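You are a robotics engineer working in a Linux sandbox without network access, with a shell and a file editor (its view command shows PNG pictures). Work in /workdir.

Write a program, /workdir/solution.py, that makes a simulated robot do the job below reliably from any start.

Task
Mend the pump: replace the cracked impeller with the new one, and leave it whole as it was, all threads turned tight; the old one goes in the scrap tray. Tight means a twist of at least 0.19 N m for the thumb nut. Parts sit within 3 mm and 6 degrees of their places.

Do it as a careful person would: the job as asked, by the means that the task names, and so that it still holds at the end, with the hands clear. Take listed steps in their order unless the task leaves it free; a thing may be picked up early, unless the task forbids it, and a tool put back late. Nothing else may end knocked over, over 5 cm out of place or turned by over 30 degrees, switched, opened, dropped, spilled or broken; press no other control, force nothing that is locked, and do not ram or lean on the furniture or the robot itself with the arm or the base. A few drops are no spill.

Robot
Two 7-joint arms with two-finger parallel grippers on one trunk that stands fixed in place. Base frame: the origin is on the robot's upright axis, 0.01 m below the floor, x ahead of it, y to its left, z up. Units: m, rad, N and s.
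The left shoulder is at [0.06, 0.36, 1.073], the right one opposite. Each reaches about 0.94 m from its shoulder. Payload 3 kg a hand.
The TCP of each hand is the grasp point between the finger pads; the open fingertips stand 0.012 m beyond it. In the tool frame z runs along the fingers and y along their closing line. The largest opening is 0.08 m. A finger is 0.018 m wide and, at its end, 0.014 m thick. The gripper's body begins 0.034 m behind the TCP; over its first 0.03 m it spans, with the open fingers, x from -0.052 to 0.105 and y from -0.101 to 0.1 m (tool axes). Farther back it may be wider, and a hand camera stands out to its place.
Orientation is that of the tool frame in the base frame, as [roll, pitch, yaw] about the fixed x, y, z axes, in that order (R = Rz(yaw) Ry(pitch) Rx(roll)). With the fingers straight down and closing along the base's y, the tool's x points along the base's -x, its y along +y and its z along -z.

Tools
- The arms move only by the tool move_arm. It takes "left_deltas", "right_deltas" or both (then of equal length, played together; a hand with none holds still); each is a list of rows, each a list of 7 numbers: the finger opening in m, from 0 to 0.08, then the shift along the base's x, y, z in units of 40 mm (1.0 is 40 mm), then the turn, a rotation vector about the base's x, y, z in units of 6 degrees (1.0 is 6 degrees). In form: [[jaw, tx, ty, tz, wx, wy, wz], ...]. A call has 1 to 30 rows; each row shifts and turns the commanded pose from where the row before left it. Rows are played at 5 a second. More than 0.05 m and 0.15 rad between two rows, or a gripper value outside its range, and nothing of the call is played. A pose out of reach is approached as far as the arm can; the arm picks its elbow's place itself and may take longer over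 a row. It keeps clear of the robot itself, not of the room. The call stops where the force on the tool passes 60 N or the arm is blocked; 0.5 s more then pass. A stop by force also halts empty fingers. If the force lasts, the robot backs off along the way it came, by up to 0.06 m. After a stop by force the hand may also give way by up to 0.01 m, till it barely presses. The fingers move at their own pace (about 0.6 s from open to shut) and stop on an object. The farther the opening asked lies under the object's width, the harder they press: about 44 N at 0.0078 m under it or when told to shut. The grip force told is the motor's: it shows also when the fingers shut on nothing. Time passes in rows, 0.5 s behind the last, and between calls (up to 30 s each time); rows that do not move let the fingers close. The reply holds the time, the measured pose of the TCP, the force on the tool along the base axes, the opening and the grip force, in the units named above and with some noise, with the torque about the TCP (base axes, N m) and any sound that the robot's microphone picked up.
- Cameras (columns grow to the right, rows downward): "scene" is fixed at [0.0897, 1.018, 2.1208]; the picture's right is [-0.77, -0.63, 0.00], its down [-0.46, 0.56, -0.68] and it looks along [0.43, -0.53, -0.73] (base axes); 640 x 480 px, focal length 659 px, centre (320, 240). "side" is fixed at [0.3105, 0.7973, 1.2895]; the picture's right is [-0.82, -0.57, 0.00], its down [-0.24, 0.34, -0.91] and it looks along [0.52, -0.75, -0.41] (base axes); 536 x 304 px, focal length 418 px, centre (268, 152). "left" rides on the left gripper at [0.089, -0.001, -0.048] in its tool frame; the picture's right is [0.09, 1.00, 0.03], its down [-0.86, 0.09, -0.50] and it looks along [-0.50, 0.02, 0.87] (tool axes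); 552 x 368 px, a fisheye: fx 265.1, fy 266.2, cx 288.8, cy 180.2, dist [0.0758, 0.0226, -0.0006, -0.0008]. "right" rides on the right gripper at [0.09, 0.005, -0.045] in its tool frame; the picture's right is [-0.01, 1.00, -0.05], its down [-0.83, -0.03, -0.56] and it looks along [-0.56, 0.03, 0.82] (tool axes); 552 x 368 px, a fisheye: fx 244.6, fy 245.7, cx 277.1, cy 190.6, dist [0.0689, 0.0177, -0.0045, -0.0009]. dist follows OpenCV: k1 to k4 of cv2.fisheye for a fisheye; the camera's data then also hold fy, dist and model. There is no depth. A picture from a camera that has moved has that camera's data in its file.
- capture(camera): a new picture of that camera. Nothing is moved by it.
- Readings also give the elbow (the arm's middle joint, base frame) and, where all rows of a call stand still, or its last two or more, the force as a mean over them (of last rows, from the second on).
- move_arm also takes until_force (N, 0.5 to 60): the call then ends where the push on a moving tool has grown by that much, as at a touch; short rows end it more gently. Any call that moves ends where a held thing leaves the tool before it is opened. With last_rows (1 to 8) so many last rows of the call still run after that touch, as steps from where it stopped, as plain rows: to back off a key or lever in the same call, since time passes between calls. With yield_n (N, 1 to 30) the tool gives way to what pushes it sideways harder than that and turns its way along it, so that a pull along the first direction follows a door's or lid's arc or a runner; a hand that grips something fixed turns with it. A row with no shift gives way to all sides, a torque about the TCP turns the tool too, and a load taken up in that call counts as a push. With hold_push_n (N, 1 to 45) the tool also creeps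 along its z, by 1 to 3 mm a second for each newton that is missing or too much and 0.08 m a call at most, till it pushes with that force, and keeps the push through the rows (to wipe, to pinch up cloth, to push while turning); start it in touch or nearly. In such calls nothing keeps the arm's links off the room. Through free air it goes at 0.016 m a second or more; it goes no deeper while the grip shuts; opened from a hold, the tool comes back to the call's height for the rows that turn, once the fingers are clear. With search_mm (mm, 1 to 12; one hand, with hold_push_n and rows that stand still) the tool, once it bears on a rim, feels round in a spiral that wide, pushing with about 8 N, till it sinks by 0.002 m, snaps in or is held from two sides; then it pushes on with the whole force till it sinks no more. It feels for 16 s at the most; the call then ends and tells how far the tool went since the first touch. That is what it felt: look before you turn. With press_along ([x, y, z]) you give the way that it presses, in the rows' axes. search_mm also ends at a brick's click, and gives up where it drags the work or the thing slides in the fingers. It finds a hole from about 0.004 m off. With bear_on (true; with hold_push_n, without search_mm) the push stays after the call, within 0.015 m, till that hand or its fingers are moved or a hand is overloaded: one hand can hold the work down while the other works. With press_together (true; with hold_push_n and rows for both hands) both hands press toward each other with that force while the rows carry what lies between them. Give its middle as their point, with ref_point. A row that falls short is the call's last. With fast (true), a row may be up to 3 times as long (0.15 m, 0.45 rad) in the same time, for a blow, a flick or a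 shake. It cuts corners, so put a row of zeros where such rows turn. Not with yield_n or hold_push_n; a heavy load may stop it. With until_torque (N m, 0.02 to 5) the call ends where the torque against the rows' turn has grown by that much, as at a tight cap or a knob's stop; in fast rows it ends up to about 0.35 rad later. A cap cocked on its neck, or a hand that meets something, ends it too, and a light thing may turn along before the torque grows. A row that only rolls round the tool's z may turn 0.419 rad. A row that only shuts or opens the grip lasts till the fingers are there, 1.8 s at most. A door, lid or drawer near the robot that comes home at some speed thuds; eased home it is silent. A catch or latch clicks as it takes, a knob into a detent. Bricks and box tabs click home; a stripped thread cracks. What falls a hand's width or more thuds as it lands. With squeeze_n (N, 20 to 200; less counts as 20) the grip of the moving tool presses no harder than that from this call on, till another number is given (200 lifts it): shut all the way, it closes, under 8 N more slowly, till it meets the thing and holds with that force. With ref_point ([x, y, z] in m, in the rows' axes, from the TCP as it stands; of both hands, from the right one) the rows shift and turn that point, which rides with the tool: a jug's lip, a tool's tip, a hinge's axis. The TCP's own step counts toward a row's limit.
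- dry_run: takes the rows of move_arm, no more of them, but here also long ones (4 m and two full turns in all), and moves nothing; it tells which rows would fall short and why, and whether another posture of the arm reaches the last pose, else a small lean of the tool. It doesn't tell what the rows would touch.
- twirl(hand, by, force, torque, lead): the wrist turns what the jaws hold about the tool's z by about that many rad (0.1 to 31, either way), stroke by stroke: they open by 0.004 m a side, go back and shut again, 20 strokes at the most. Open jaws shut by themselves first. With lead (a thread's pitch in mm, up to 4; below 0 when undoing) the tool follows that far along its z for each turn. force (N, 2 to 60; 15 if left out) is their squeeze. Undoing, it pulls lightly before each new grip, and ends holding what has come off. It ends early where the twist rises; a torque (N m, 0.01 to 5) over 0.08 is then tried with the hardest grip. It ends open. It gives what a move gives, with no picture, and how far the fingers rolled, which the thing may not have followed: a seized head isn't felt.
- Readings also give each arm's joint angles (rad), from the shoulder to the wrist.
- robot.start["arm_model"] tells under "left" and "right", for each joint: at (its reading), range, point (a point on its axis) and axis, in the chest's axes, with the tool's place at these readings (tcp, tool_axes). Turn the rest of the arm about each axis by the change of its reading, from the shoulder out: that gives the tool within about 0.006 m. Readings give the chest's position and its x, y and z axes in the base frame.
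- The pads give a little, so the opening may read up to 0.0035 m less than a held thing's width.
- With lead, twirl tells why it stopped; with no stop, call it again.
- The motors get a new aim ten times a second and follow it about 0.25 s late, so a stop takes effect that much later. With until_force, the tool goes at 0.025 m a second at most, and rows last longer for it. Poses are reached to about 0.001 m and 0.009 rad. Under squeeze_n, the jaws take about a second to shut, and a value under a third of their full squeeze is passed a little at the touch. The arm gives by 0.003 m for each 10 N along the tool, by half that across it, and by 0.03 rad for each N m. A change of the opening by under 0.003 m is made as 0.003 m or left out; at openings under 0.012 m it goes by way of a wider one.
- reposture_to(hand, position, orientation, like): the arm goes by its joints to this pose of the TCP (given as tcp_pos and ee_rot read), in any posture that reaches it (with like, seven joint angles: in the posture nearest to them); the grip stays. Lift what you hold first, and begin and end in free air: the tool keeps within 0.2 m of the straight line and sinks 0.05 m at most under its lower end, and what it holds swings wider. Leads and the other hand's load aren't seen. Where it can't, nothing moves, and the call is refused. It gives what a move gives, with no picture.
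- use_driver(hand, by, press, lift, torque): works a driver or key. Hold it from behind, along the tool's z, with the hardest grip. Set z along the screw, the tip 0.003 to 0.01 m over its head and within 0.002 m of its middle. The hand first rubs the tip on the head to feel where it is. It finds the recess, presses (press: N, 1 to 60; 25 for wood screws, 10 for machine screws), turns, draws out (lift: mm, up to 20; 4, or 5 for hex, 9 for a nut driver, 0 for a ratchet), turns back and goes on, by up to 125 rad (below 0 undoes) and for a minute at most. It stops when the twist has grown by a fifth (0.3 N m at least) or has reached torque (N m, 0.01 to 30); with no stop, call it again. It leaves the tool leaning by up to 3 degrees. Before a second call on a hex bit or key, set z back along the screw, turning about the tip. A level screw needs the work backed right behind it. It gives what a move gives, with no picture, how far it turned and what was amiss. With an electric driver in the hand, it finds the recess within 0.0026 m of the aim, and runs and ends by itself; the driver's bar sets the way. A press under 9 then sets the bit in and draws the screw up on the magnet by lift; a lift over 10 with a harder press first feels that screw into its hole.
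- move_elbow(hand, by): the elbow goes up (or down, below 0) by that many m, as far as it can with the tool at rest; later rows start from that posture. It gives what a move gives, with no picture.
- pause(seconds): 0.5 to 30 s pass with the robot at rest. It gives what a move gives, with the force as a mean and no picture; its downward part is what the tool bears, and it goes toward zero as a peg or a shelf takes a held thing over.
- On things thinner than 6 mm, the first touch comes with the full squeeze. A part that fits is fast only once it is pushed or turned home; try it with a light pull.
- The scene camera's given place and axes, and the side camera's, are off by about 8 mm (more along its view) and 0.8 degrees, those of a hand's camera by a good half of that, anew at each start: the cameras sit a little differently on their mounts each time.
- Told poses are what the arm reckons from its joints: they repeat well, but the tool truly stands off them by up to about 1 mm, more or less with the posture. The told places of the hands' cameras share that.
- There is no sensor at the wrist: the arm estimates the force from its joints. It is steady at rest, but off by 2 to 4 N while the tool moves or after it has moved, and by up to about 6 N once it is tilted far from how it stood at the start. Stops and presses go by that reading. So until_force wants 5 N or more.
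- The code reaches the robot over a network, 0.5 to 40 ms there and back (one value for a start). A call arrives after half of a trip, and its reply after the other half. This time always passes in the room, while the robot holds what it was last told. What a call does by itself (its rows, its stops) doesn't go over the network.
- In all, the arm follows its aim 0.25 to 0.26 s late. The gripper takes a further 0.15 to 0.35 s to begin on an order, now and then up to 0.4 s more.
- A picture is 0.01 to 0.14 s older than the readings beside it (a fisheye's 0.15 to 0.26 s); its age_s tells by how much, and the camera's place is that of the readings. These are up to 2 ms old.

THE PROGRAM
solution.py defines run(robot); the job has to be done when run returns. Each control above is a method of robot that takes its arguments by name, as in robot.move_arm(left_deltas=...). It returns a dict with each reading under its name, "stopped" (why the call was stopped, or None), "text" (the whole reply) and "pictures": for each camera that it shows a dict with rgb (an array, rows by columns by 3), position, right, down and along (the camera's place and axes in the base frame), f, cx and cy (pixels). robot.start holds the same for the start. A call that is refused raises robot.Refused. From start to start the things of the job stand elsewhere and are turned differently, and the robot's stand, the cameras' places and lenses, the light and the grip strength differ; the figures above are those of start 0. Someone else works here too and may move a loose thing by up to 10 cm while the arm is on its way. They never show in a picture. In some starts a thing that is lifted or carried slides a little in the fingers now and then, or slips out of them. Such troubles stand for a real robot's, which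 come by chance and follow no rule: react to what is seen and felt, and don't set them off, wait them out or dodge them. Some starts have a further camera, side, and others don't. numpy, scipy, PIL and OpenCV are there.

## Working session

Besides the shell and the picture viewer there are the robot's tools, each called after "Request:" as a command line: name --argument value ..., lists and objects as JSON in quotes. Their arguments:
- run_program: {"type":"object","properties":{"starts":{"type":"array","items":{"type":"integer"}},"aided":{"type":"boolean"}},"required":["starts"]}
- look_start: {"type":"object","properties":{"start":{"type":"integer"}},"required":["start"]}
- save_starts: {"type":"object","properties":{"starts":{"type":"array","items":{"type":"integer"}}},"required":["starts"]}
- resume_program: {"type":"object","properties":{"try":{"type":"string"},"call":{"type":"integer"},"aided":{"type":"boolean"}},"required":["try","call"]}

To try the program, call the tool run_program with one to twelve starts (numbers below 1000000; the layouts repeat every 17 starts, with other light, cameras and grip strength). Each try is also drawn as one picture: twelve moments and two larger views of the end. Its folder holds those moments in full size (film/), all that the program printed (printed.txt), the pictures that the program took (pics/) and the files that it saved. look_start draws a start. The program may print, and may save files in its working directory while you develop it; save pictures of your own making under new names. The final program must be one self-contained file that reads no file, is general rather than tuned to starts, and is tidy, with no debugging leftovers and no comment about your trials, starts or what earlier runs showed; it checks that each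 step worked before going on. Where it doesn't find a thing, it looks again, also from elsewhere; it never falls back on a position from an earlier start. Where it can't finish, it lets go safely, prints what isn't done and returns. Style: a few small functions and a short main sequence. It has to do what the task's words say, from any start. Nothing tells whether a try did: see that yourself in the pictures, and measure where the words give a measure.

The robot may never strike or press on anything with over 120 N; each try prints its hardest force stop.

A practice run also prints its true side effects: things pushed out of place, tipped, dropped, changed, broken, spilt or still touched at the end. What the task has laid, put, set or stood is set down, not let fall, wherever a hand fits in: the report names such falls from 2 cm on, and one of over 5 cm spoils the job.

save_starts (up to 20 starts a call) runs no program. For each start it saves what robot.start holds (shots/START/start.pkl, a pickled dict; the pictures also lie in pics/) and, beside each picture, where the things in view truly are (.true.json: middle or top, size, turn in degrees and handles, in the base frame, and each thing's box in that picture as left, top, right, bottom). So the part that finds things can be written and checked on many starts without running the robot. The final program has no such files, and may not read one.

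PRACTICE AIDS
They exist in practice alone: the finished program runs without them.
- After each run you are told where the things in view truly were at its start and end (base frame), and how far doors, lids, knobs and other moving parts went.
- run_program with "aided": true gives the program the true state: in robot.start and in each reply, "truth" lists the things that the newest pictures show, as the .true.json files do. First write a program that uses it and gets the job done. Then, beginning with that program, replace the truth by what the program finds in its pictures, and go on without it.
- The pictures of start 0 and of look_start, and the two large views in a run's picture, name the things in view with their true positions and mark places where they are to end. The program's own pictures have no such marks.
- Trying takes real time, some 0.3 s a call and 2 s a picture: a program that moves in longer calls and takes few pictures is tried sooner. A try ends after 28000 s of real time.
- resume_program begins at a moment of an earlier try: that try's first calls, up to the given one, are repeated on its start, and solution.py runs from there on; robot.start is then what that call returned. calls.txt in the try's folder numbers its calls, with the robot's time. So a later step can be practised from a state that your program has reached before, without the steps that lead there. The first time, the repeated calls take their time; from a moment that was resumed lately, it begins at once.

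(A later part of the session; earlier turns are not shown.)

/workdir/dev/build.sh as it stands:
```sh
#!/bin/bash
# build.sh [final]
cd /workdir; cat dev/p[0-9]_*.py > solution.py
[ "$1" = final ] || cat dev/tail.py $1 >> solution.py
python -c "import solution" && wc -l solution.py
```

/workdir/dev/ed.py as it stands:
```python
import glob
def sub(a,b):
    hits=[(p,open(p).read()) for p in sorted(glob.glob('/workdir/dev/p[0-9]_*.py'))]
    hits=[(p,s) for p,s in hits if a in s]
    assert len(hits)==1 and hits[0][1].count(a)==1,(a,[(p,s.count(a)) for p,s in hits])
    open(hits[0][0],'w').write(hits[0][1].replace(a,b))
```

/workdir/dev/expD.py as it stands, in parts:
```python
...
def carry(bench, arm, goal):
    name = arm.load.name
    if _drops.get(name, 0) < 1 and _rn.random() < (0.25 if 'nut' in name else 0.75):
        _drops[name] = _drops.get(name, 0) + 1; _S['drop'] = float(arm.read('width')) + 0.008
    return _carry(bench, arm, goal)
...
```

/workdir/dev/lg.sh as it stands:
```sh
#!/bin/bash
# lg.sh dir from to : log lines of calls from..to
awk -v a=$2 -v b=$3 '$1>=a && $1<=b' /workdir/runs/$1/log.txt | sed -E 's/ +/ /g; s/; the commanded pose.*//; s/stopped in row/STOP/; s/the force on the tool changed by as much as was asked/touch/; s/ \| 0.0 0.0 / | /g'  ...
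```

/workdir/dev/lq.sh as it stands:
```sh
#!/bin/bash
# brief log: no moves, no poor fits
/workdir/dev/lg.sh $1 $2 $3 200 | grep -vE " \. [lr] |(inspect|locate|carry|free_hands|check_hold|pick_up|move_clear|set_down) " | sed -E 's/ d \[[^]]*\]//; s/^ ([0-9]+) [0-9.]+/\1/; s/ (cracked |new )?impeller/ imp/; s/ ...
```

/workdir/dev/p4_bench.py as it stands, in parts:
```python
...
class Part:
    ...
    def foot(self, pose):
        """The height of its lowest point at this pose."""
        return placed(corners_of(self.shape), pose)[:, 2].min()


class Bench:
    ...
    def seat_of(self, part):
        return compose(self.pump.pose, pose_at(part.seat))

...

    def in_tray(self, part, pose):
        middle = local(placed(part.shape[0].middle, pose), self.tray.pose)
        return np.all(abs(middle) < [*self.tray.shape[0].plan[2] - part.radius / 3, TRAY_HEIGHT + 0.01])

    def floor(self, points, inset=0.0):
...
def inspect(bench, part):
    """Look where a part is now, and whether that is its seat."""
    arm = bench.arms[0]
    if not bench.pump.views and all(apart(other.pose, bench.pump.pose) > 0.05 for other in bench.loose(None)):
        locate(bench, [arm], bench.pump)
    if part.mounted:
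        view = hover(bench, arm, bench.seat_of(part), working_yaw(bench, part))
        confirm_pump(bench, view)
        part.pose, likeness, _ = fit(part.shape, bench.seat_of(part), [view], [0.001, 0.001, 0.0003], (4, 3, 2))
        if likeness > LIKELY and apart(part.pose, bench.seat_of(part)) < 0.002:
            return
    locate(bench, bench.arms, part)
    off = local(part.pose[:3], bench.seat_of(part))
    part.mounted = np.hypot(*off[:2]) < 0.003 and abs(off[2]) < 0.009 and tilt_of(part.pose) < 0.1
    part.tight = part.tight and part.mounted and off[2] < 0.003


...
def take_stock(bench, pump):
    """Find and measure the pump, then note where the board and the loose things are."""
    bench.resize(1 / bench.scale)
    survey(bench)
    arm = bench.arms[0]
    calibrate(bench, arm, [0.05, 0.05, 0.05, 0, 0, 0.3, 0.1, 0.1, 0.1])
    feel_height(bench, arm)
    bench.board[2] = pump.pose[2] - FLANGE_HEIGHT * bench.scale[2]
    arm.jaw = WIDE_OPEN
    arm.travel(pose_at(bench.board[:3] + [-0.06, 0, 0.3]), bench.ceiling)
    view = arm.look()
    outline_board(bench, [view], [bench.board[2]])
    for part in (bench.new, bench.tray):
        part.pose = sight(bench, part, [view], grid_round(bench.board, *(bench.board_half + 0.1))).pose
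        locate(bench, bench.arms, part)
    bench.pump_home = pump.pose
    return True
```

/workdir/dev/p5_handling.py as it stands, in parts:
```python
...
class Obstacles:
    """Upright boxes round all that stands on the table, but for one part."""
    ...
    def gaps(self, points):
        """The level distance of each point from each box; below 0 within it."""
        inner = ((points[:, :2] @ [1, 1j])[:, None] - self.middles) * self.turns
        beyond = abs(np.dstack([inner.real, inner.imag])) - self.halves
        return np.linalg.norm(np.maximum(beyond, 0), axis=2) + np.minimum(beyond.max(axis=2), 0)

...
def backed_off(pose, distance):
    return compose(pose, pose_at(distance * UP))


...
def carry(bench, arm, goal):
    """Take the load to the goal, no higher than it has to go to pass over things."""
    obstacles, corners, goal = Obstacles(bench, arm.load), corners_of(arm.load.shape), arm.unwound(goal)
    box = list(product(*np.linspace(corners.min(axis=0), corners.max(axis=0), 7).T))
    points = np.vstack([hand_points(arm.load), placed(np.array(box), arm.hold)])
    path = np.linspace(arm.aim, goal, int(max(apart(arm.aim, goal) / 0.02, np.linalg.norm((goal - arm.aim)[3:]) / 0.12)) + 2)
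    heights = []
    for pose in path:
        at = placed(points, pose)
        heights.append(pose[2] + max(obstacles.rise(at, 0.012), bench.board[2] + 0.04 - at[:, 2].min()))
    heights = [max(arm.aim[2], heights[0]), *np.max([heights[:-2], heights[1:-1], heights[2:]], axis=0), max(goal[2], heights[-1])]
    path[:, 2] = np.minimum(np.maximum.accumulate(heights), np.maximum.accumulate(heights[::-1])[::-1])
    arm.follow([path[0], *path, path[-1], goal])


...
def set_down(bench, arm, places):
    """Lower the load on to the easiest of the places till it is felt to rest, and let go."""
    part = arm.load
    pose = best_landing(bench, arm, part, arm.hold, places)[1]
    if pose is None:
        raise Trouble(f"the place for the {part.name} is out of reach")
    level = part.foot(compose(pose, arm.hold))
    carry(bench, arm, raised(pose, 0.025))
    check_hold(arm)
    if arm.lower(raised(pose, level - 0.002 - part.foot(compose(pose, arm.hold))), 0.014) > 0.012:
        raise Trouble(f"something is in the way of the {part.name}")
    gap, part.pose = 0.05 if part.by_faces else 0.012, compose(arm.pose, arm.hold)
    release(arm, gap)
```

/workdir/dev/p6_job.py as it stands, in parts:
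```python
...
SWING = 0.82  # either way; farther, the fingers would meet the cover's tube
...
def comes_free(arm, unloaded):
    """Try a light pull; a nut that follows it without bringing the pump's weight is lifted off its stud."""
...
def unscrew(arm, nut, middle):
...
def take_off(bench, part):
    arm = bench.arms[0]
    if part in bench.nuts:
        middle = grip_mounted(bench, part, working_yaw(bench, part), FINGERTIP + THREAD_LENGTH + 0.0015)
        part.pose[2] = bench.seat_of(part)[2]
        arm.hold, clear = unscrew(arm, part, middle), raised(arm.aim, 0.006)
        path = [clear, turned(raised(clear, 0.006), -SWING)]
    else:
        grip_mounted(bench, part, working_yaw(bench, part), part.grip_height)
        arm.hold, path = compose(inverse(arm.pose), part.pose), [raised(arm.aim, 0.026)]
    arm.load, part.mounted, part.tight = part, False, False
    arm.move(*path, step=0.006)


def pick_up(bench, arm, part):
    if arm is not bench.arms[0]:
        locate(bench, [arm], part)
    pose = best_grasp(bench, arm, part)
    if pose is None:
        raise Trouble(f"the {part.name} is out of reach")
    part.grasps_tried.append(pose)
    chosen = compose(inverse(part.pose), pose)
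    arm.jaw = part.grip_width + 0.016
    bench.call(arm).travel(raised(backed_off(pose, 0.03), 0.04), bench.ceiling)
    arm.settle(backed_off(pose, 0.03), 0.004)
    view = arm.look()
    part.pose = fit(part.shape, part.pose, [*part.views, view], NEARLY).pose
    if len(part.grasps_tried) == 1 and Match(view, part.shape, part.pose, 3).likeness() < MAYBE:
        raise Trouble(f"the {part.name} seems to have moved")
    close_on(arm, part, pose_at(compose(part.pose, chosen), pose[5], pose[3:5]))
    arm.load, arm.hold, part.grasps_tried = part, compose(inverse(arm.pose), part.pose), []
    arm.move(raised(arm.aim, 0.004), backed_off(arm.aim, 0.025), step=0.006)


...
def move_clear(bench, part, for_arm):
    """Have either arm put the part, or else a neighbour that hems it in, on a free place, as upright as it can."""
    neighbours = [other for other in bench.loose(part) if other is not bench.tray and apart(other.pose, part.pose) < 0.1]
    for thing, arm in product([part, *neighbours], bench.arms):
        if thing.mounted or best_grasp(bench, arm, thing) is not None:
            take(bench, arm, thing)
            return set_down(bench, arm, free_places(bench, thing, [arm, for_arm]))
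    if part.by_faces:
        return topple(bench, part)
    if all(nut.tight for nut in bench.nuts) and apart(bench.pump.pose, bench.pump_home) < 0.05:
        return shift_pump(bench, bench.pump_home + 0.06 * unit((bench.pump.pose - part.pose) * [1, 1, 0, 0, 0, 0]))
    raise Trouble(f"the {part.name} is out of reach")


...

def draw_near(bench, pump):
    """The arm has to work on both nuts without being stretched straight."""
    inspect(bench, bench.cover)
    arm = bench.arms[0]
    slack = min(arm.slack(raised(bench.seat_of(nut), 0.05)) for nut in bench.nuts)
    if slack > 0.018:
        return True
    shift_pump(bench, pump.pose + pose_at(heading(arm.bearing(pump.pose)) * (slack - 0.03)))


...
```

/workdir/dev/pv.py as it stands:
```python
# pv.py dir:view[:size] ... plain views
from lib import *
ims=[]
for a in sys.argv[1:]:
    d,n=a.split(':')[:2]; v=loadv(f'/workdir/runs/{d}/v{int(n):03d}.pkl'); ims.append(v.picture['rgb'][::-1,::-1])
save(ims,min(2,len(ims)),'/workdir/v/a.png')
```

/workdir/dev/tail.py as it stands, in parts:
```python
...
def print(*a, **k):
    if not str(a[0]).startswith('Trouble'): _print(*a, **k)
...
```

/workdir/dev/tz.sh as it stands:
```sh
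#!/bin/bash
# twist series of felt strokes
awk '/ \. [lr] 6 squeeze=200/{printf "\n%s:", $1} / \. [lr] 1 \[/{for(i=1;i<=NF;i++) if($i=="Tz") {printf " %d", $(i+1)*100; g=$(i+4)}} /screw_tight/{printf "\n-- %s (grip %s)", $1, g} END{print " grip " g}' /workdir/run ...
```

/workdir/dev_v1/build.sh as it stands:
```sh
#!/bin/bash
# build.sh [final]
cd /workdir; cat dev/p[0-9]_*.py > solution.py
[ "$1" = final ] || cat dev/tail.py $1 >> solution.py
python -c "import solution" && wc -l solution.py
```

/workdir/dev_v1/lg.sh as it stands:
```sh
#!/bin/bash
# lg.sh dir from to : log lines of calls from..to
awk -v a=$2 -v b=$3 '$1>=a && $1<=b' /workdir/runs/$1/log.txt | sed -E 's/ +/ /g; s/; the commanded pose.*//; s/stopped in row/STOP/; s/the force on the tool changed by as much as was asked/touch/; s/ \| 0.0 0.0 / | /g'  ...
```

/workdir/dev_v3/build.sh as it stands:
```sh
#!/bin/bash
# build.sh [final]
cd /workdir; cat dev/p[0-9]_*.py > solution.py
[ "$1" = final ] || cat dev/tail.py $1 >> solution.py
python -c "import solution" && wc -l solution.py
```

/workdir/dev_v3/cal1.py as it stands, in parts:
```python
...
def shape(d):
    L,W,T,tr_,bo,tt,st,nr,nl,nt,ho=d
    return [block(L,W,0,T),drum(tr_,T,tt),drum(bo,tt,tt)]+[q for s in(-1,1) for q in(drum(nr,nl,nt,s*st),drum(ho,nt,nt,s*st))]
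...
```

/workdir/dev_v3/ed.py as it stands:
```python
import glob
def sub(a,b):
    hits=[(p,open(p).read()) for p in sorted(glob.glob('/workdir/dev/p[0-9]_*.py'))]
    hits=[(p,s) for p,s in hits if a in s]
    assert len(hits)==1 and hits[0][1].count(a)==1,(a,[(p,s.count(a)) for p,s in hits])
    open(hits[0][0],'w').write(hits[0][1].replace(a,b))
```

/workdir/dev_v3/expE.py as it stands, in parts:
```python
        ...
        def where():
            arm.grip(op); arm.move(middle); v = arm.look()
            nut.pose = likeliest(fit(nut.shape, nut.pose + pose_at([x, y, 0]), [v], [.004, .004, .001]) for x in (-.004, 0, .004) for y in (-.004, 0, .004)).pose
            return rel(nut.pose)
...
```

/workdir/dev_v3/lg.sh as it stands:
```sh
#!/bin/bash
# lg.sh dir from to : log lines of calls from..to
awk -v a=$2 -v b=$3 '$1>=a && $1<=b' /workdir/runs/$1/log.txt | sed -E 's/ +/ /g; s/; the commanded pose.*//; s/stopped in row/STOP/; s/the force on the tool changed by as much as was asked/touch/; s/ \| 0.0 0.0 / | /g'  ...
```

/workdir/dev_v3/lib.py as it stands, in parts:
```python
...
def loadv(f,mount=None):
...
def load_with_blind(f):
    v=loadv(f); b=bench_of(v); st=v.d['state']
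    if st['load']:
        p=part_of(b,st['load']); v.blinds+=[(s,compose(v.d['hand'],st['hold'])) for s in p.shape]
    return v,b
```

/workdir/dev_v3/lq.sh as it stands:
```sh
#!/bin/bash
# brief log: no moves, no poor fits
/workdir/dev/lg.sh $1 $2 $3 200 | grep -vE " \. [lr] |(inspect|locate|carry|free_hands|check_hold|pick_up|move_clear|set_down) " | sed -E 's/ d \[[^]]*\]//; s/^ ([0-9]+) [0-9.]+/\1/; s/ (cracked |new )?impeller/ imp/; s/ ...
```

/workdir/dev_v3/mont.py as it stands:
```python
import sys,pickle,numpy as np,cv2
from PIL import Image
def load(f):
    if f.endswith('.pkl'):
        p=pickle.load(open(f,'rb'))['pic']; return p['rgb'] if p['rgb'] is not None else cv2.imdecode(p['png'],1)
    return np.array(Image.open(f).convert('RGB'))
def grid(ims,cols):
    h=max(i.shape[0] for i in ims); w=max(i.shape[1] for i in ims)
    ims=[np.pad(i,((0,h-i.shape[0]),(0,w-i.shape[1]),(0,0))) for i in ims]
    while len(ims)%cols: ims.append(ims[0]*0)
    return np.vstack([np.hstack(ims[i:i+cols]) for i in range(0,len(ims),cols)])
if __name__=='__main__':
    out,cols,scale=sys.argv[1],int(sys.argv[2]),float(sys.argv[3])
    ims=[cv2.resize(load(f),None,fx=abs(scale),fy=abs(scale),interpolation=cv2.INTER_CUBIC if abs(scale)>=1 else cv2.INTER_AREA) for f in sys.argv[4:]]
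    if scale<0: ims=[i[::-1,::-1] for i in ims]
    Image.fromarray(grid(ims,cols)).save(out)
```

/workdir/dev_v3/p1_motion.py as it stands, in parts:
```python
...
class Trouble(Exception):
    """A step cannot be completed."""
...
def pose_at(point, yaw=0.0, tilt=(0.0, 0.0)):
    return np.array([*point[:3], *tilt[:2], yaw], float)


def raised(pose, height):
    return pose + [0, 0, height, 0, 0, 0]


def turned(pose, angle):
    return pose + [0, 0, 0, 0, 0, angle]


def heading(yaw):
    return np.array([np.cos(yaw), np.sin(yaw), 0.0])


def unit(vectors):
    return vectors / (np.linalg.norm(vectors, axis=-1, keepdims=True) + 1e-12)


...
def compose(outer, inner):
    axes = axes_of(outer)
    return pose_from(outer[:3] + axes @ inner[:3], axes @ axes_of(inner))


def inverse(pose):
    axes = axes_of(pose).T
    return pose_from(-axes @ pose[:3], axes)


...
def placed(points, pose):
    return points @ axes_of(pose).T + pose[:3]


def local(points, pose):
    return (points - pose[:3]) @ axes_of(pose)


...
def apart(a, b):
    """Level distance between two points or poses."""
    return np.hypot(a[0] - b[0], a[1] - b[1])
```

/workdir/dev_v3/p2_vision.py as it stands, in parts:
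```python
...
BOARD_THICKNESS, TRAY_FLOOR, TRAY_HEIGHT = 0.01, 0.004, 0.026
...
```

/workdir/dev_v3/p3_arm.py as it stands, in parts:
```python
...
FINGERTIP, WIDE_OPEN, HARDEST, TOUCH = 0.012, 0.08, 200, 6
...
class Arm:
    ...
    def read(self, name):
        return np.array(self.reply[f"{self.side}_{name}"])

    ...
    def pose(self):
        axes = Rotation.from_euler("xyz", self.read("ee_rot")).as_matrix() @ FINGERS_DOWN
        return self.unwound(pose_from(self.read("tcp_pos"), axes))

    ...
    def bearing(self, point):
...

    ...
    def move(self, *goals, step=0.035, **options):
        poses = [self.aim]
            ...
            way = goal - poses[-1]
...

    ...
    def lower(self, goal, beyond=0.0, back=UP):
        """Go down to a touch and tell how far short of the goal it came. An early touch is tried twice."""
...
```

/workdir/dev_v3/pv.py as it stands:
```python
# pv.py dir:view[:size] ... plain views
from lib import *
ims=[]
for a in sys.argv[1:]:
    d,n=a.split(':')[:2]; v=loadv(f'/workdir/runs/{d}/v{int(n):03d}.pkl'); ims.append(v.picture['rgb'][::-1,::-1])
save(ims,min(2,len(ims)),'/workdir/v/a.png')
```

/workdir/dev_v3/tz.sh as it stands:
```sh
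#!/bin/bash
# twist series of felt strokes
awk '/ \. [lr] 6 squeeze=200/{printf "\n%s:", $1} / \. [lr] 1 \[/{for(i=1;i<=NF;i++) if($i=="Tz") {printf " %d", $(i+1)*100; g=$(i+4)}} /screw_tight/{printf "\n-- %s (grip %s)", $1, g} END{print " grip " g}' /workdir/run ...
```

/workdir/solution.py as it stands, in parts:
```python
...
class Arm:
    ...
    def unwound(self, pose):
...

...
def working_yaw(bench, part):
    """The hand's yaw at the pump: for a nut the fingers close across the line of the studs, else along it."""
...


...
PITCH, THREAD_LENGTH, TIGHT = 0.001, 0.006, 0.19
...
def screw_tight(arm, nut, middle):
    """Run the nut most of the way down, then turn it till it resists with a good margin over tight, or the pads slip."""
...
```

```bash
cd /workdir/dev; ./lg.sh 021_start20 118 146 125 | grep -vE "locate|inspect|free_hands|comes_free" | sed -E 's/([0-9])\.[0-9] (\.|fit|TRUE|comes)/\1 \2/; s/squeeze=200/sq/'; ls ../runs/026_start10/film | tr '\n' ' '; grep -n "^7[0-9] " ../runs/026_start10/calls.txt | tr '\n' ' '
```

```text
 118 342 . l 30 sq [799.7 154.9 924.2] F [-10.9 5. 3.4] Tz -0.09 w 25.3 50.8 
 119 343 . l 3 [799.8 154.9 924.2] F [-7.7 2.9 -0.5] Tz -0.09 w 25.3 50.7 
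 120 344 . l 2 [799.7 154.9 924.2] F [-6.2 3.2 1.8] Tz -0.08 w 25.3 51.0 
 121 354 . l 30 sq [799.2 155.2 924.1] F [-5.6 4. 2.4] Tz -0.13 w 25.2 51.2 
 122 355 . l 3 [799.7 155.1 925.1] F [-2. 3. -0.8] Tz -0.1 w 25.2 51.1 
 123 356 . l 2 [799.5 155.0 924.3] F [-3.7 3.9 3.9] Tz -0.13 w 25.2 50.2 
 124 366 . l 30 sq [798.7 155.6 924.2] F [-4.5 4. 3.9] Tz 0.02 w 25.2 51.1 
 125 367 . l 3 [798.6 155.5 924.4] F [-2.4 3.5 -0.7] Tz 0.02 w 25.2 51.0 
 126 368 . l 2 [798.7 155.5 924.2] F [-3.4 3.8 3.4] Tz 0.04 w 25.2 51.0 
 127 377 . l 30 sq [797.7 156.0 924.0] F [-6.8 3.3 5. ] Tz -0.06 w 25.7 50.9 
 128 378 . l 3 [797.8 155.9 924.1] F [-4.8 3.4 0.5] Tz -0.05 w 25.7 50.9 
 129 379 . l 2 [797.8 155.9 924.0] F [-6.4 3.9 5. ] Tz -0.06 w 25.7 51.3 
 130 389 . l 30 sq [797.2 156.7 924.2] F [-6.4 4.5 4.8] Tz 0.01 w 25.2 50.9 
 131 390 . l 3 [797.4 156.6 924.3] F [-6.5 4. 1.5] Tz 0.01 w 25.2 50.7 
 132 391 . l 2 [797.3 156.6 924.2] F [-4.1 3.1 4.9] Tz 0.03 w 25.2 50.8 
 133 402 . l 30 sq [796.5 156.8 924.3] F [-6.9 3. 4.6] Tz -0.11 w 25.7 51.5 
 134 403 . l 3 [796.8 156.8 924.3] F [-7.1 3.8 2.2] Tz -0.13 w 25.7 50.7 
 135 404 . l 2 [796.7 156.8 924.3] F [-4.2 2.5 4.1] Tz -0.12 w 25.7 51.1 
 136 415 . l 30 sq [796.3 157.3 924.3] F [-6.2 3. 6.2] Tz -0.05 w 25.2 50.9 
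 137 416 . l 3 [796.3 157.2 924.3] F [-4.9 2.9 1.6] Tz -0.04 w 25.2 51.0 
 137 416.1 !! TROUBLE the left nut doesn't come off
 138 418 . l 1 sq [796.3 157.3 924.3] F [-1. -1. 2.1] Tz 0.02 w 33.2 0.1 
 139 419 . l 2 [797.1 154.9 946.5] F [-1.4 -0.2 1.8] Tz 0.08 w 33.2 0.1 
 140 420 . l 6 [797.2 155.2 971.3] F [ 1.1 -1.3 -0.1] Tz -0.05 w 33.2 0.0 
 141 422 . r 6 [419.9 -479.7 1163.0] F [-0.4 -0.3 0.1] Tz -0.11 w 80.1 0.1 
 141 422.5 put_aside left nut
 142 426 . l 14 [771.0 111.3 981.6] F [-0.3 -0.2 1.3] Tz -0.01 w 80.1 0.0 
 143 426 TRUE drain pump [806. 102. 865.] foot 0.813 yaw -86.0 tilt 0
 143 426 TRUE pump cover [800. 101. 917.] foot 0.897 yaw -85.0 tilt 0
 143 426 TRUE thumb nut [797. 155. 917.] foot 0.908 yaw -130.0 tilt 0
 143 426 TRUE thumb nut [805. 47. 911.] foot 0.903 yaw -85.0 tilt 0
 143 426.4 sight_pump (v21) ([800.4 100.7 897.0 | -87.0] 0.5076 71.62) cpu 0
 144 428 . l 6 [800.4 100.6 981.6] F [ 1. -0.8 0.2] Tz -0.01 w 80.1 0.0 
 145 428 TRUE cracked impeller [800. 101. 894.] foot 0.875 yaw -86.0 tilt 0
 145 428.7 sight_pump (v22) ([800.0 101.2 897.0 | -90.4] 0.3422 14.55) cpu 0
 146 432 . l 14 [599.8 240.2 1162.6] F [-0.3 -0.9 -0.4] Tz -0.09 w 80.1 0.1 
00_0s.png 01_24s.png 02_51s.png 03_65s.png 04_84s.png 05_104s.png 06_135s.png 07_173s.png 08_209s.png 09_234s.png 10_277s.png 11_310s.png 70:70 196.6 s move_arm 71:71 197.7 s move_arm 72:72 198.8 s move_arm 73:73 199.8 s move_arm 74:74 209.3 s move_arm 75:75 210.8 s move_arm 76:76 211.7 s move_arm 77:77 213.4 s move_arm 78:78 215.1 s move_arm 79:79 221.7 s move_arm 
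```

```bash
cd /workdir/dev; python - <<'E'
from ed import sub
sub('''def comes_free(arm, unloaded):''','''def comes_free(arm):''')
sub('''arm.read("force")[2] > unloaded - TOUCH)''','''arm.read("force")[2] > -TOUCH)''')
sub('''    unloaded = arm.read("force")[2]
''','')
sub("if comes_free(arm, unloaded):","if comes_free(arm):")
E
./lg.sh 026_start11 222 250 150 | grep -vE "locate|inspect|free_hands|comes_free|TRUE (thumb|crack)|check_hold|carry" | sed -E 's/([0-9])\.[0-9] (\.|fit|TRUE|comes)/\1 \2/; s/squeeze=200/sq/; s/ Tz [-0-9.]+//; s/ d \[[^]]*\]//'
```

```text
 222 520 . l 15 until_f=6 [730.3 277.5 838.4] F [ 0.3 -0.5 0.2] w 15.5 44.5 STOP 8 (left hand): touch
 223 523 . l 11 until_f=6 [730.1 277.1 824.1] F [ 0.7 -1.1 0.5] w 15.5 43.9 STOP 11 (left hand): touch
 223 523.3 lower left -> -0.0002359
 224 524 . l 1 sq [730.0 277.1 824.1] F [ 0.8 -1. 0.4] w 20.5 0.0 
 225 525 . l 1 sq [730.0 277.1 824.1] F [ 0.7 -1. 0.4] w 27.5 0.1 
 226 527 . l 5 [730.1 277.3 853.5] F [ 0.8 -0.9 -1. ] w 27.5 0.1 
 226 527.1 mount new impeller
 227 528 . l 6 [729.3 277.5 890.6] F [ 0.2 0.3 -1. ] w 80.0 0.0 
 228 528 TRUE new impeller [730. 277. 808.] foot 0.79 yaw 61.0 tilt 0
 228 528 fit (v52) [729.4 277.7 810.3 | -97.3] L 0.87
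 228 528 fit (v52) [729.3 277.2 790.4 | -97.3] L 0.48
 228 528.8 mount cover
 229 531 . l 9 [648.0 182.8 891.0] F [ 0.5 -1.5 -0.1] w 80.0 0.0 
 230 531 fit (v53) [648.4 182.5 735.0 | 5.4 -9.7 -104.5] L 0.92
 230 531.2 best_grasp left cover -> [644.1 180.0 760.4 | 5.4 -9.7 -14.5]
 230 531.2 pick_up left cover
 230 531.2 best_grasp left cover -> [644.1 180.0 760.4 | 5.4 -9.7 -14.5]
 231 533 . l 8 [639.1 177.8 829.4] F [-0.9 -0.8 2. ] w 53.0 0.0 
 232 536 . l 6 until_f=18 [639.0 177.4 789.4] F [-0.5 0. 0.1] w 53.0 0.0 
 233 536 fit (v53 v54) [648.0 182.5 735.7 | 5.4 -9.6 -104.6] L 0.86
 233 536.2 close_on left cover [643.7 180.1 761.2 | 5.4 -9.7 -14.5]
 234 537 . l 2 until_f=18 [639.0 177.4 790.4] F [ 0.5 -0.7 -0.8] w 53.0 0.1 
 235 540 . l 16 until_f=6 [644.2 180.1 761.5] F [-2. -1.5 1.2] w 53.0 0.0 
 235 540.9 lower left -> 0.0002143
 236 541 . l 2 until_f=18 [644.2 180.1 761.5] F [-1.9 -1.5 1.2] w 53.0 0.1 
 237 543 . l 1 sq [644.3 180.2 760.4] F [-0.7 -0.6 1.1] w 37.0 43.4 
 238 545 . l 6 [639.5 178.3 785.6] F [ 0.8 -2.3 -3.7] w 37.0 44.1 
 239 545 TRUE pump cover [640. 179. 779.] foot 0.747 yaw -104.0 tilt 11
 239 545 fit (v55) [642.8 180.9 760.7 | 5.3 -9.6 -104.6] L 0.88
 239 545 fit (v55) [642.8 180.9 760.7 | 5.3 -9.6 -104.6] L 0.88
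 239 545 fit (v55) [642.8 180.8 760.7 | 5.3 -9.6 -104.6] L 0.88
 239 545.2 insert cover
 240 548 . l 13 [730.2 277.6 884.5] F [-0.4 -1.8 -3.4] w 37.0 43.6 
 241 548 TRUE drain pump [743. 270. 780.] foot 0.731 yaw -89.0 tilt 0
 241 548 TRUE new impeller [738. 270. 808.] foot 0.79 yaw 69.0 tilt 0
 241 548 TRUE pump cover [725. 278. 877.] foot 0.841 yaw -95.0 tilt 27
 241 548 fit (v56) [730.2 277.7 859.4 | -0.0 -0.1 -97.8] L 0.04
 241 548 fit (v56) [731.4 279.6 810.3 | -97.4] L 0.10
 241 548.5 !! TROUBLE the pump isn't where it was
 241 548.5 set_down left ([574.3 93.1 721.5 | -97.3] [544.3 103.1 721.5 | -97.3] [584.3 63.1 721.5 | -97.3] [554.3 73.1 721.5 | -97.3])
 241 548.5 best_landing left cover -> (0.106 [575.2 93.0 748.1 | 0.3 -0.2 -7.1])
 242 553 . l 19 [575.3 93.0 772.6] F [-0.3 -0.5 -1.1] w 37.0 43.9 
 243 553 TRUE pump cover [571. 93. 765.] foot 0.731 yaw -95.0 tilt 21
 243 553 fit (v57) [575.5 92.6 747.5 | -0.0 -0.1 -99.0] L 0.09
 244 555 . l 22 until_f=6 [575.3 92.9 762.4] F [ 0.2 -0.7 2. ] w 37.0 43.3 STOP 8 (left hand): touch
 245 556 . l 17 until_f=6 [576.2 92.4 762.2] F [ 0.1 -0.7 -0.7] w 37.0 43.7 STOP 4 (left hand): touch
 245 556.5 lower left -> 0.01614
 245 556.5 !! TROUBLE something is in the way of the cover
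 245 556.5 set_down left ([514.3 123.1 721.5 | -97.3] [524.3 83.1 721.5 | -97.3] [584.3 33.1 721.5 | -97.3] [554.3 43.1 721.5 | -97.3])
 245 556.5 best_landing left cover -> (0.1066 [515.2 123.0 748.1 | 0.3 -0.2 -7.1])
 246 558 . l 9 [514.2 123.9 772.9] F [-0.7 -1.7 -0.2] w 37.0 43.6 
 247 558 TRUE pump cover [510. 124. 765.] foot 0.731 yaw -95.0 tilt 21
 247 558 fit (v58) [513.9 123.5 747.7 | 0.4 -0.0 -99.1] L 0.08
 248 561 . l 22 until_f=6 [514.4 123.7 762.8] F [-0.5 -2.5 -0.2] w 37.0 44.1 STOP 8 (left hand): touch
 249 562 . l 17 until_f=6 [514.8 123.5 762.5] F [ 0.1 -1.5 0.3] w 37.0 43.8 STOP 3 (left hand): touch
 249 562.4 lower left -> 0.01644
 249 562.4 !! TROUBLE something is in the way of the cover
 249 562.4 set_down left ([574.3 93.1 721.5 | -97.3] [584.3 63.1 721.5 | -97.3] [554.3 73.1 721.5 | -97.3] [584.3 33.1 721.5 | -97.3])
 249 562.4 best_landing left cover -> (0.106 [575.2 93.0 748.1 | 0.3 -0.2 -7.1])
 250 564 . l 9 [574.7 93.2 772.6] F [ 0.4 -2. -1.2] w 37.0 43.7 
```

```bash
cd /workdir/dev; cat > t20.py <<'E'
from lib import *
v,b=load_with_blind('/workdir/runs/026_start11/v055.pkl'); arm=b.arms[0]; arm.load=b.cover; arm.hold=v.d['state']['hold']; arm.aim=v.d['hand']
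goal=loadv('/workdir/runs/026_start11/v056.pkl').d['hand']
def follow(path):
    ob=Obstacles(b,b.cover); c=b.cover.shape[0].corners; pts=np.array(list(product(*np.linspace(c.min(0),c.max(0),15).T)))
    for p,q in zip(path,path[1:]):
        r=[]
        for t in np.linspace(0,1,20):
            P=placed(pts,compose(p+(q-p)*t,arm.hold)); r.append(np.where((P[:,2:]>ob.lows+.015)&(P[:,2:]<ob.highs),ob.gaps(P),1).min())
        print((q[:3]*1e3).round(),'%.1f'%(min(r)*1e3))
arm.follow=follow; carry(b,arm,goal)
E
python t20.py; python pv.py 026_start11:55 026_start11:56
```

```text
[640. 178. 837.] 22.9
[652. 192. 858.] 22.4
[665. 207. 861.] 108.5
[678. 221. 863.] 118.5
[691. 235. 865.] 1000.0
[704. 249. 865.] 1000.0
[717. 263. 865.] 1000.0
[730. 278. 884.] 1000.0
[730. 278. 884.] 1000.0
[730. 278. 884.] 1000.0
```

View /workdir/v/a.png

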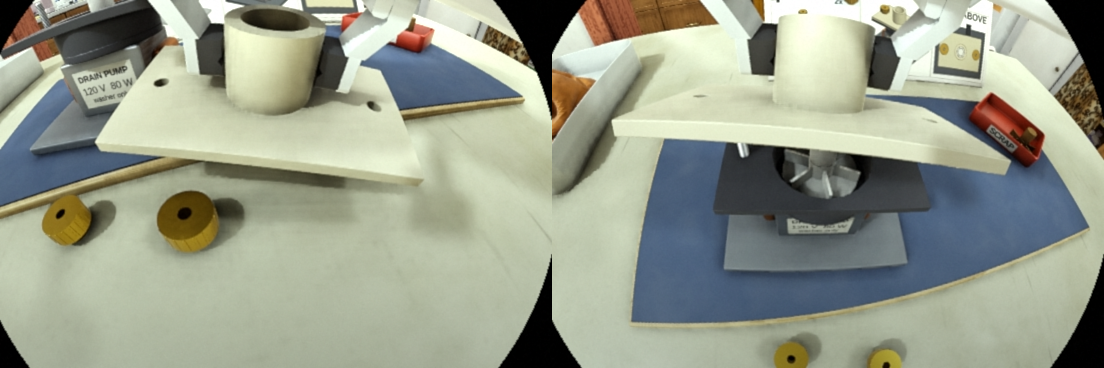

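```bash
cd /workdir/dev; ./lq.sh 026_start0 108 143 | grep -vE "^[0-9]+ fit"; ./lg.sh 026_start0 107 111 120 | grep " \. l"; echo; ./lq.sh 026_start0 207 262 | grep -vE "^[0-9]+ fit \(v[0-9]+\)|sight_tray|sight_pump|landing"
```

```text
108 comes_free left 2 -> True
110 TRUE drain pump [820. 307. 810.] foot 0.761 yaw -104 tilt 0
110 TRUE pump cover [815. 308. 860.] foot 0.84 yaw -104 tilt 0
110 TRUE nut [802. 258. 861.] foot 0.853 yaw -86 tilt 0
110 TRUE imp [815. 308. 838.] foot 0.82 yaw -104 tilt 0
110 best_landing left nut -> (0.3834 [689 262 789 | -0 0 -13])
111 !! TROUBLE the nut slipped out of the fingers
115 put_aside nut
117 TRUE drain pump [815. 296. 810.] foot 0.761 yaw -106 tilt 0
117 TRUE pump cover [810. 298. 859.] foot 0.84 yaw -106 tilt 0
117 TRUE nut [796. 248. 860.] foot 0.852 yaw -81 tilt 0
117 TRUE imp [810. 298. 837.] foot 0.819 yaw -107 tilt 0
117 sight_pump (v18) ([810 297 840 | -106] 0.7308 89.61)
119 TRUE nut [710. 362. 769.] foot 0.761 yaw 1 tilt 0
121 sight_part nut (v19 v20) ([795 248 852 | 1 1 -1] 0.9484 92.07)
121 take_off nut
122 close_on left nut [795 248 865 | -106]
124 lower left -> -0.0002011
126 unscrew left nut [795 248 865 | -106]
130 comes_free left 3 -> True
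132 TRUE nut [795. 247. 879.] foot 0.871 yaw -157 tilt 0
132 best_landing left nut -> (0.2492 [688 282 776 | -0 -0 -16])
132 DROP row 8 of 19
133 !! TROUBLE the nut slipped out of the fingers
137 put_aside nut
139 TRUE nut [739. 265. 778.] foot 0.77 yaw -110 tilt 0
139 sight_pump (v22) ([810 297 840 | -106] 0.8569 115.3)
143 sight_part nut (v23 v24) ([740 262 770 | -11 -2 -6] 0.8171 73.42)
143 best_grasp left nut -> None
143 best_grasp left nut -> None
143 best_grasp right nut -> None
143 !! TROUBLE the nut is out of reach
 107 332.8 . l 3 [802.2 257.6 869.3] F [-0.3 -1.3 1.4] Tz -0.1 w 24.3 43.9 
 108 333.9 . l 3 until_f=8 [802.5 257.7 872.6] F [-0.4 -0.1 0.3] Tz 0.05 w 24.3 44.2 
 109 336.5 . l 10 [802.1 257.7 879.5] F [ 1.1 0. -13.7] Tz 0.08 w 23.8 43.8 
 111 338.2 . l 19 [781.8 258.6 897.9] F [-0.3 -0.6 1.5] Tz 0.15 w 0.0 31.7 STOP 5 (left hand): the held thing left the t

207 !! TROUBLE the imp slipped out of the fingers
211 scrap imp
213 TRUE imp [849. -49. 782.] foot 0.765 yaw 107 tilt 180
219 sight_part imp (v46 v47) ([851 -49 799 | 121 -131 -8] 0.9271 118.5)
223 sight_part imp (v48 v49) ([849 -49 801 | -158 -82 54] 0.9542 122.3)
223 best_grasp left imp -> [849 -49 813 | -12 -49 -15]
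223 best_grasp left imp -> [849 -49 813 | -12 -49 -15]
226 fit (v48 v49 v50) [850 -49 800 | -39 -174 154] L 0.62
226 !! TROUBLE the imp seems to have moved
230 scrap imp
236 best_grasp left imp -> [850 -49 805 | -12 -45 -15]
236 best_grasp left imp -> [850 -49 805 | -12 -45 -15]
239 fit (v53 v54) [850 -49 800 | 0 -179 -179] L 0.48
239 close_on left imp [850 -49 805 | -12 -45 -15]
241 lower left -> 0.0005002
246 TRUE imp [832. -45. 799.] foot 0.781 yaw 106 tilt 180
248 TRUE imp [839. -15. 811.] foot 0.784 yaw 86 tilt 165
249 lower left -> -0.0002929
252 scrap imp
254 TRUE imp [834. -12. 782.] foot 0.765 yaw 87 tilt 180
258 sight_part imp (v58 v59) ([833 -12 802 | -24 -176 77] 0.9461 115)
258 best_grasp left imp -> [833 -12 804 | -2 -45 -3]
258 best_grasp left imp -> [833 -12 804 | -2 -45 -3]
261 fit (v58 v59 v60) [833 -12 801 | -14 177 102] L 0.64
261 !! TROUBLE the imp seems to have moved
```

```bash
cd /workdir/dev; python - <<'E'
from ed import sub
sub('''        arm.hold, clear = unscrew(arm, part, middle), raised(arm.aim, 0.006)
        path = [clear, turned(raised(clear, 0.006), -SWING)]
''','''        arm.hold, lift = unscrew(arm, part, middle), 0.014
''')
sub('''        arm.hold, path = compose(inverse(arm.pose), part.pose), [raised(arm.aim, 0.026)]
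''','''        arm.hold, lift = compose(inverse(arm.pose), part.pose), 0.026
''')
sub('''    arm.move(*path, step=0.006)
''','''    arm.move(raised(arm.aim, lift), step=0.006)
''')
sub('''    arm.move(raised(arm.aim, 0.004), backed_off(arm.aim, 0.025), step=0.006)
''','''    under_flange = part.pose[2] < bench.pump.pose[2] - 0.03 and apart(part.pose, bench.pump.pose) < part.radius + 0.07
    aside = pose_at(0.025 * under_flange * bench.from_pump(part))
    arm.move(raised(arm.aim, 0.008), backed_off(arm.aim, 0.025) + aside, step=0.006)
''')
sub("bench.pump_home + 0.06 * unit((bench.pump.pose - part.pose) * [1, 1, 0, 0, 0, 0])","bench.pump_home - pose_at(0.06 * bench.from_pump(part))")
sub('''    def in_tray(self, part, pose):
        middle = local(placed(part.shape[0].middle, pose), self.tray.pose)
        return np.all(abs(middle) < [*self.tray.shape[0].plan[2] - part.radius / 3, TRAY_HEIGHT + 0.01])
''','''    def from_pump(self, part):
        return unit((part.pose - self.pump.pose)[:3] * [1, 1, 0])

    def in_tray(self, part, pose):
        middle = local(placed(part.shape[0].middle, pose), self.tray.pose)
        return np.all(abs(middle[:2]) < self.tray.shape[0].plan[2] - part.radius / 3) and part.foot(pose) < self.tray.pose[2] + 0.015
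''')
sub('''    if arm.lower(raised(pose, level - 0.002 - part.foot(compose(pose, arm.hold))), 0.014) > 0.012:
        raise Trouble(f"something is in the way of the {part.name}")
''','''    early = arm.lower(raised(pose, level - 0.002 - part.foot(compose(pose, arm.hold))), 0.025)
    if early > 0.012:
        arm.hold = compose(inverse(arm.pose), raised(compose(arm.pose, arm.hold), -early))
        raise Trouble(f"the {part.name} touches down too early")
''')
sub('''    heights = [max(arm.aim[2], heights[0]), *np.max([heights[:-2], heights[1:-1], heights[2:]], axis=0), max(goal[2], heights[-1])]
''','''    heights = np.max([[arm.aim[2], *heights[:-1]], heights, [*heights[1:], goal[2]]], axis=0)
''')
sub('''        return True
    move_clear(bench, part, bench.arms[0])
''','''        return True
    if part.mounted and part in bench.nuts and slack_at(bench, part) < 0.004:
        return draw_near(bench, bench.pump)
    move_clear(bench, part, bench.arms[0])
''')
sub('''def draw_near(bench, pump):''','''def slack_at(bench, nut):
    return bench.arms[0].slack(raised(bench.seat_of(nut), 0.05))


def draw_near(bench, pump):''')
sub('''    arm = bench.arms[0]
    slack = min(arm.slack(raised(bench.seat_of(nut), 0.05)) for nut in bench.nuts)
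''','''    slack = min(slack_at(bench, nut) for nut in bench.nuts)
''')
sub("pose_at(heading(arm.bearing(pump.pose)) * (slack - 0.03))","pose_at(heading(bench.arms[0].bearing(pump.pose)) * (slack - 0.03))")
E
./tz2.sh 026 | cut -c1-200; cat tz2.sh; python - <<'E'
import glob,pickle,numpy as np
for d in sorted(glob.glob('/workdir/runs/026*')):
    ds=[pickle.load(open(f,'rb')) for f in sorted(glob.glob(d+'/v*.pkl'))]; s=ds[-1]['state']['first']
    J=np.array([np.r_[x['joints'][:3],x['elbow'][1:]] for x in ds if x['side']==s]); print(d[-8:],J.min(0).round(2),J.max(0).round(2))
E
```

```text
== 0
15 | 696: 1 20 16 32 5 6 51 18 11 8 35 24 12 | 711: 19 14 40 8 13 -11 33 47 17 4 50 19 33
15 | 990: -6 6 30 47 9 -3 37 47 31 37 19 45 32 | 1005: 22 9 8 28 27 -10 9 33 39 16 -5 39 42 grip 43.9
== 1
10 | 462: 12 4 7 0 8 20 14 9 2 7 8 34 26 | 477: 14 11 5 17 40 20 56 70
10 | 655: 12 9 25 10 13 17 28 3 15 14 10 5 22 | 670: 4 9 6 20 33 34 47 74 grip 48.2
== 10
-1 |  | 
== 11
-1 |  | 
== 12
14 | 507: -3 5 41 12 14 17 41 14 7 -13 37 31 9 | 522: 13 8 44 -1 12 -14 20 18 7 -19 35 26 28
12 | 794: 4 -12 -4 -9 -2 -3 -8 -9 -5 1 4 -12 -12 | 809: 2 -11 -6 -1 0 15 15 4 25 44 27 31 grip 40.5
== 15
6 | 345: 10 13 13 15 10 3 5 11 19 -4 2 22 31 | 360: 42 52 48 0
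6 | 537: 6 3 8 -6 -5 4 6 3 1 14 3 18 20 | 552: 35 26 59 65 grip 66.6
== 16
9 | 443: -13 -11 -17 4 -2 -7 6 -4 -8 -2 -10 3 -5 | 458: -1 -14 -4 -9 -7 -7 -7 -11 3 -3 18 31 46
10 | 645: -19 0 12 0 -3 -10 8 0 -8 18 12 34 38 | 660: 47 34 26 grip 39.5
== 2
7 | 406: 30 18 14 22 10 21 22 13 25 28 27 11 46 | 421: 25 50 62 51 72 78
7 | 558: 28 17 26 34 28 44 41 33 28 36 35 44 21 | 573: 36 28 50 52 45 76 97 grip 59.3
== 5
7 | 491: -16 -3 1 -6 -13 -11 -3 -16 -12 -10 -4 -5 4 | 506: 16 14 31 28 31
7 | 639: -16 -13 6 -15 -14 -1 -2 5 2 1 4 9 7 | 654: -21 20 30 31 grip 67.1
== 6
5 | 331: 6 2 3 7 5 14 3 27 44 34 46 49 54 | 346: 95 89
4 | 427: -1 13 -4 5 -1 6 7 0 5 12 1 -1 12 | 442: -2 -14 -12 -17 -2 -5 2 16 35 39 72 grip 65.3
== 7
6 | 432: 5 4 10 10 -1 3 11 3 9 9 7 12 10 | 447: 5 9 1 11 15 14 2 7 17 -11 39 57 43
7 | 591: 4 9 3 2 8 7 2 -2 4 35 32 37 37 | 606: 21 38 31 80 grip 60.4
== 9
4 | 309: 1 -18 -5 -3 5 -3 10 3 12 5 7 6 11 | 324: 2 4 13 15 6 8 9 13 18 32 39 40 54
4 | 420: -19 8 1 6 0 5 -8 5 -2 17 2 8 -1 | 435: 10 6 3 1 4 2 -11 12 10 45 47 68 grip 60.1
#!/bin/bash
# number of felt strokes, idle stroke and last strokes of each tightening
for d in /workdir/runs/$1_start*; do echo "== ${d##*start}"; /workdir/dev/tz.sh ${d##*/} | awk '/^--/{if(n)print n-1" | " l2 " | " l1; n=0; first=""; l1=""; next} NF>2{n++; if(n==1)first=$0; l3=l2; l2=l1; l1=$0} END{print n-1" | " l2 " | " l1}'; done
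6_start0 [-0.18 -0.03 -0.75  0.13  1.09] [0.97 1.34 0.62 0.39 1.39]
6_start1 [-0.19 -0.18 -0.3   0.21  1.22] [0.67 0.85 0.37 0.38 1.4 ]
_start10 [ 0.07 -0.03 -0.08 -0.34  1.13] [ 0.46  1.13  0.36 -0.22  1.39]
_start11 [-0.3  -0.03 -0.17  0.2   1.1 ] [0.53 1.23 0.48 0.4  1.39]
_start12 [-0.5  -0.2  -0.48  0.22  1.16] [0.87 1.09 1.06 0.4  1.4 ]
_start15 [-0.86 -0.03 -0.27  0.22  1.14] [0.53 1.27 1.46 0.51 1.39]
_start16 [-0.1  -0.03 -0.04  0.22  1.13] [0.44 1.13 0.35 0.36 1.39]
6_start2 [-0.16 -0.03 -0.08  0.26  1.13] [0.33 1.15 0.38 0.38 1.39]
6_start5 [ 0.07 -0.03 -0.09  0.18  1.14] [0.61 1.1  0.53 0.34 1.39]
6_start6 [-0.18 -0.03 -0.08  0.22  1.12] [0.54 1.18 0.5  0.38 1.39]
6_start7 [-0.44 -0.03 -0.92  0.14  1.12] [1.16 1.22 0.54 0.43 1.39]
6_start9 [ 0.1  -0.03 -0.24 -0.34  1.16] [ 0.59  1.05  0.41 -0.21  1.39]
```

```bash
cd /workdir/dev; python - <<'E'
from ed import sub
sub('''    """Run the nut most of the way down, then turn it till it resists with a good margin over tight, or the pads slip."""''',
'''    """Run the nut down, then turn till it resists with a good margin over tight or the pads slip. Returns the twist."""''')
sub('''            if most > 2 * TIGHT:
                return
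''','''            if most > 2 * TIGHT:
                return most
''')
sub('''        if firm_strokes == 3:
            return
''','''        if firm_strokes == 3:
            return most
''')
sub('''        screw_tight(arm, part, arm.unwound(pose_at([*part.pose[:2], height], working_yaw(bench, part))))
''','''        twist = screw_tight(arm, part, arm.unwound(pose_at([*part.pose[:2], height], working_yaw(bench, part))))
        print(f"The {part.name} is tight at {twist:.2f} N m.")
''')
E
./build.sh final; cd ..; awk 'length>125{print FILENAME":"FNR": "length}' dev/p[0-9]_*.py | wc -l;  awk 'length>125{print FNR": "$0}' solution.py; python -m pyflakes solution.py 2>&1 | head; python - <<'E'
import ast,re
s=open('/workdir/solution.py').read(); t=ast.parse(s)
for n in ast.walk(t):
    if isinstance(n,ast.FunctionDef):
        if len(re.findall(r'\b'+n.name+r'\b',s))<2: print('unused',n.name)
        if n.end_lineno-n.lineno>23: print('long',n.name,n.end_lineno-n.lineno)
for c in set(re.findall(r'\b[A-Z_]{3,}\b',s)):
    if len(re.findall(r'\b'+c+r'\b',s))<2: print('unused',c)
E
```

```text
1385 solution.py
10
245:         within, near, outside = np.any([has_colour(bands, name) & (self.colours == name) for name in COLOURS], axis=0) & self.visible
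582:         return self.cover.shape + [solid.changed(shift=nut.seat) for nut in self.nuts if nut.mounted for solid in nut.shape[::2]]
585:         return [part for part in (*self.pump_parts, self.tray) if not part.mounted and part.pose is not None and part is not but]
596:         return np.all(abs(middle[:2]) < self.tray.shape[0].plan[2] - part.radius / 3) and part.foot(pose) < self.tray.pose[2] + 0.015
731:             convincing = seen.likeness > LIKELY + doubt(part.shape, seen.pose) or part is bench.old and bench.in_tray(part, seen.pose)
925:     """(cost, hand pose) of a part's grips, raised clear of what it lies on. Leans that can't be set down upright cost most."""
935:             failures = sum(apart(tried, pose) < 0.02 and abs(wrap(tried[5] - pose[5], np.pi)) < 0.5 for tried in part.grasps_tried)
936:             yield 2 * (abs(lean) + blocks_view + failures) + 10 * max(lean - 0.85, -0.55 - lean, 0) + 200 * lift, raised(pose, lift)
952:             yield 0.1 * rank + 8 * abs(tip) + 3 * abs(wrap(yaw, np.pi)) * (not part.round), raised(compose(turned(place, yaw), hand), 0.002)
969:         cost += 3 * (np.maximum(0.14 - high, 0) + np.maximum(0.11 - low, 0)) + 2 * abs(apart(points.T, arms[0].shoulder) - 0.58)
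python3.13: No module named pyflakes
long sight_part 27
unused run
unused MORPH_TOPHAT
unused INTER_CUBIC
```

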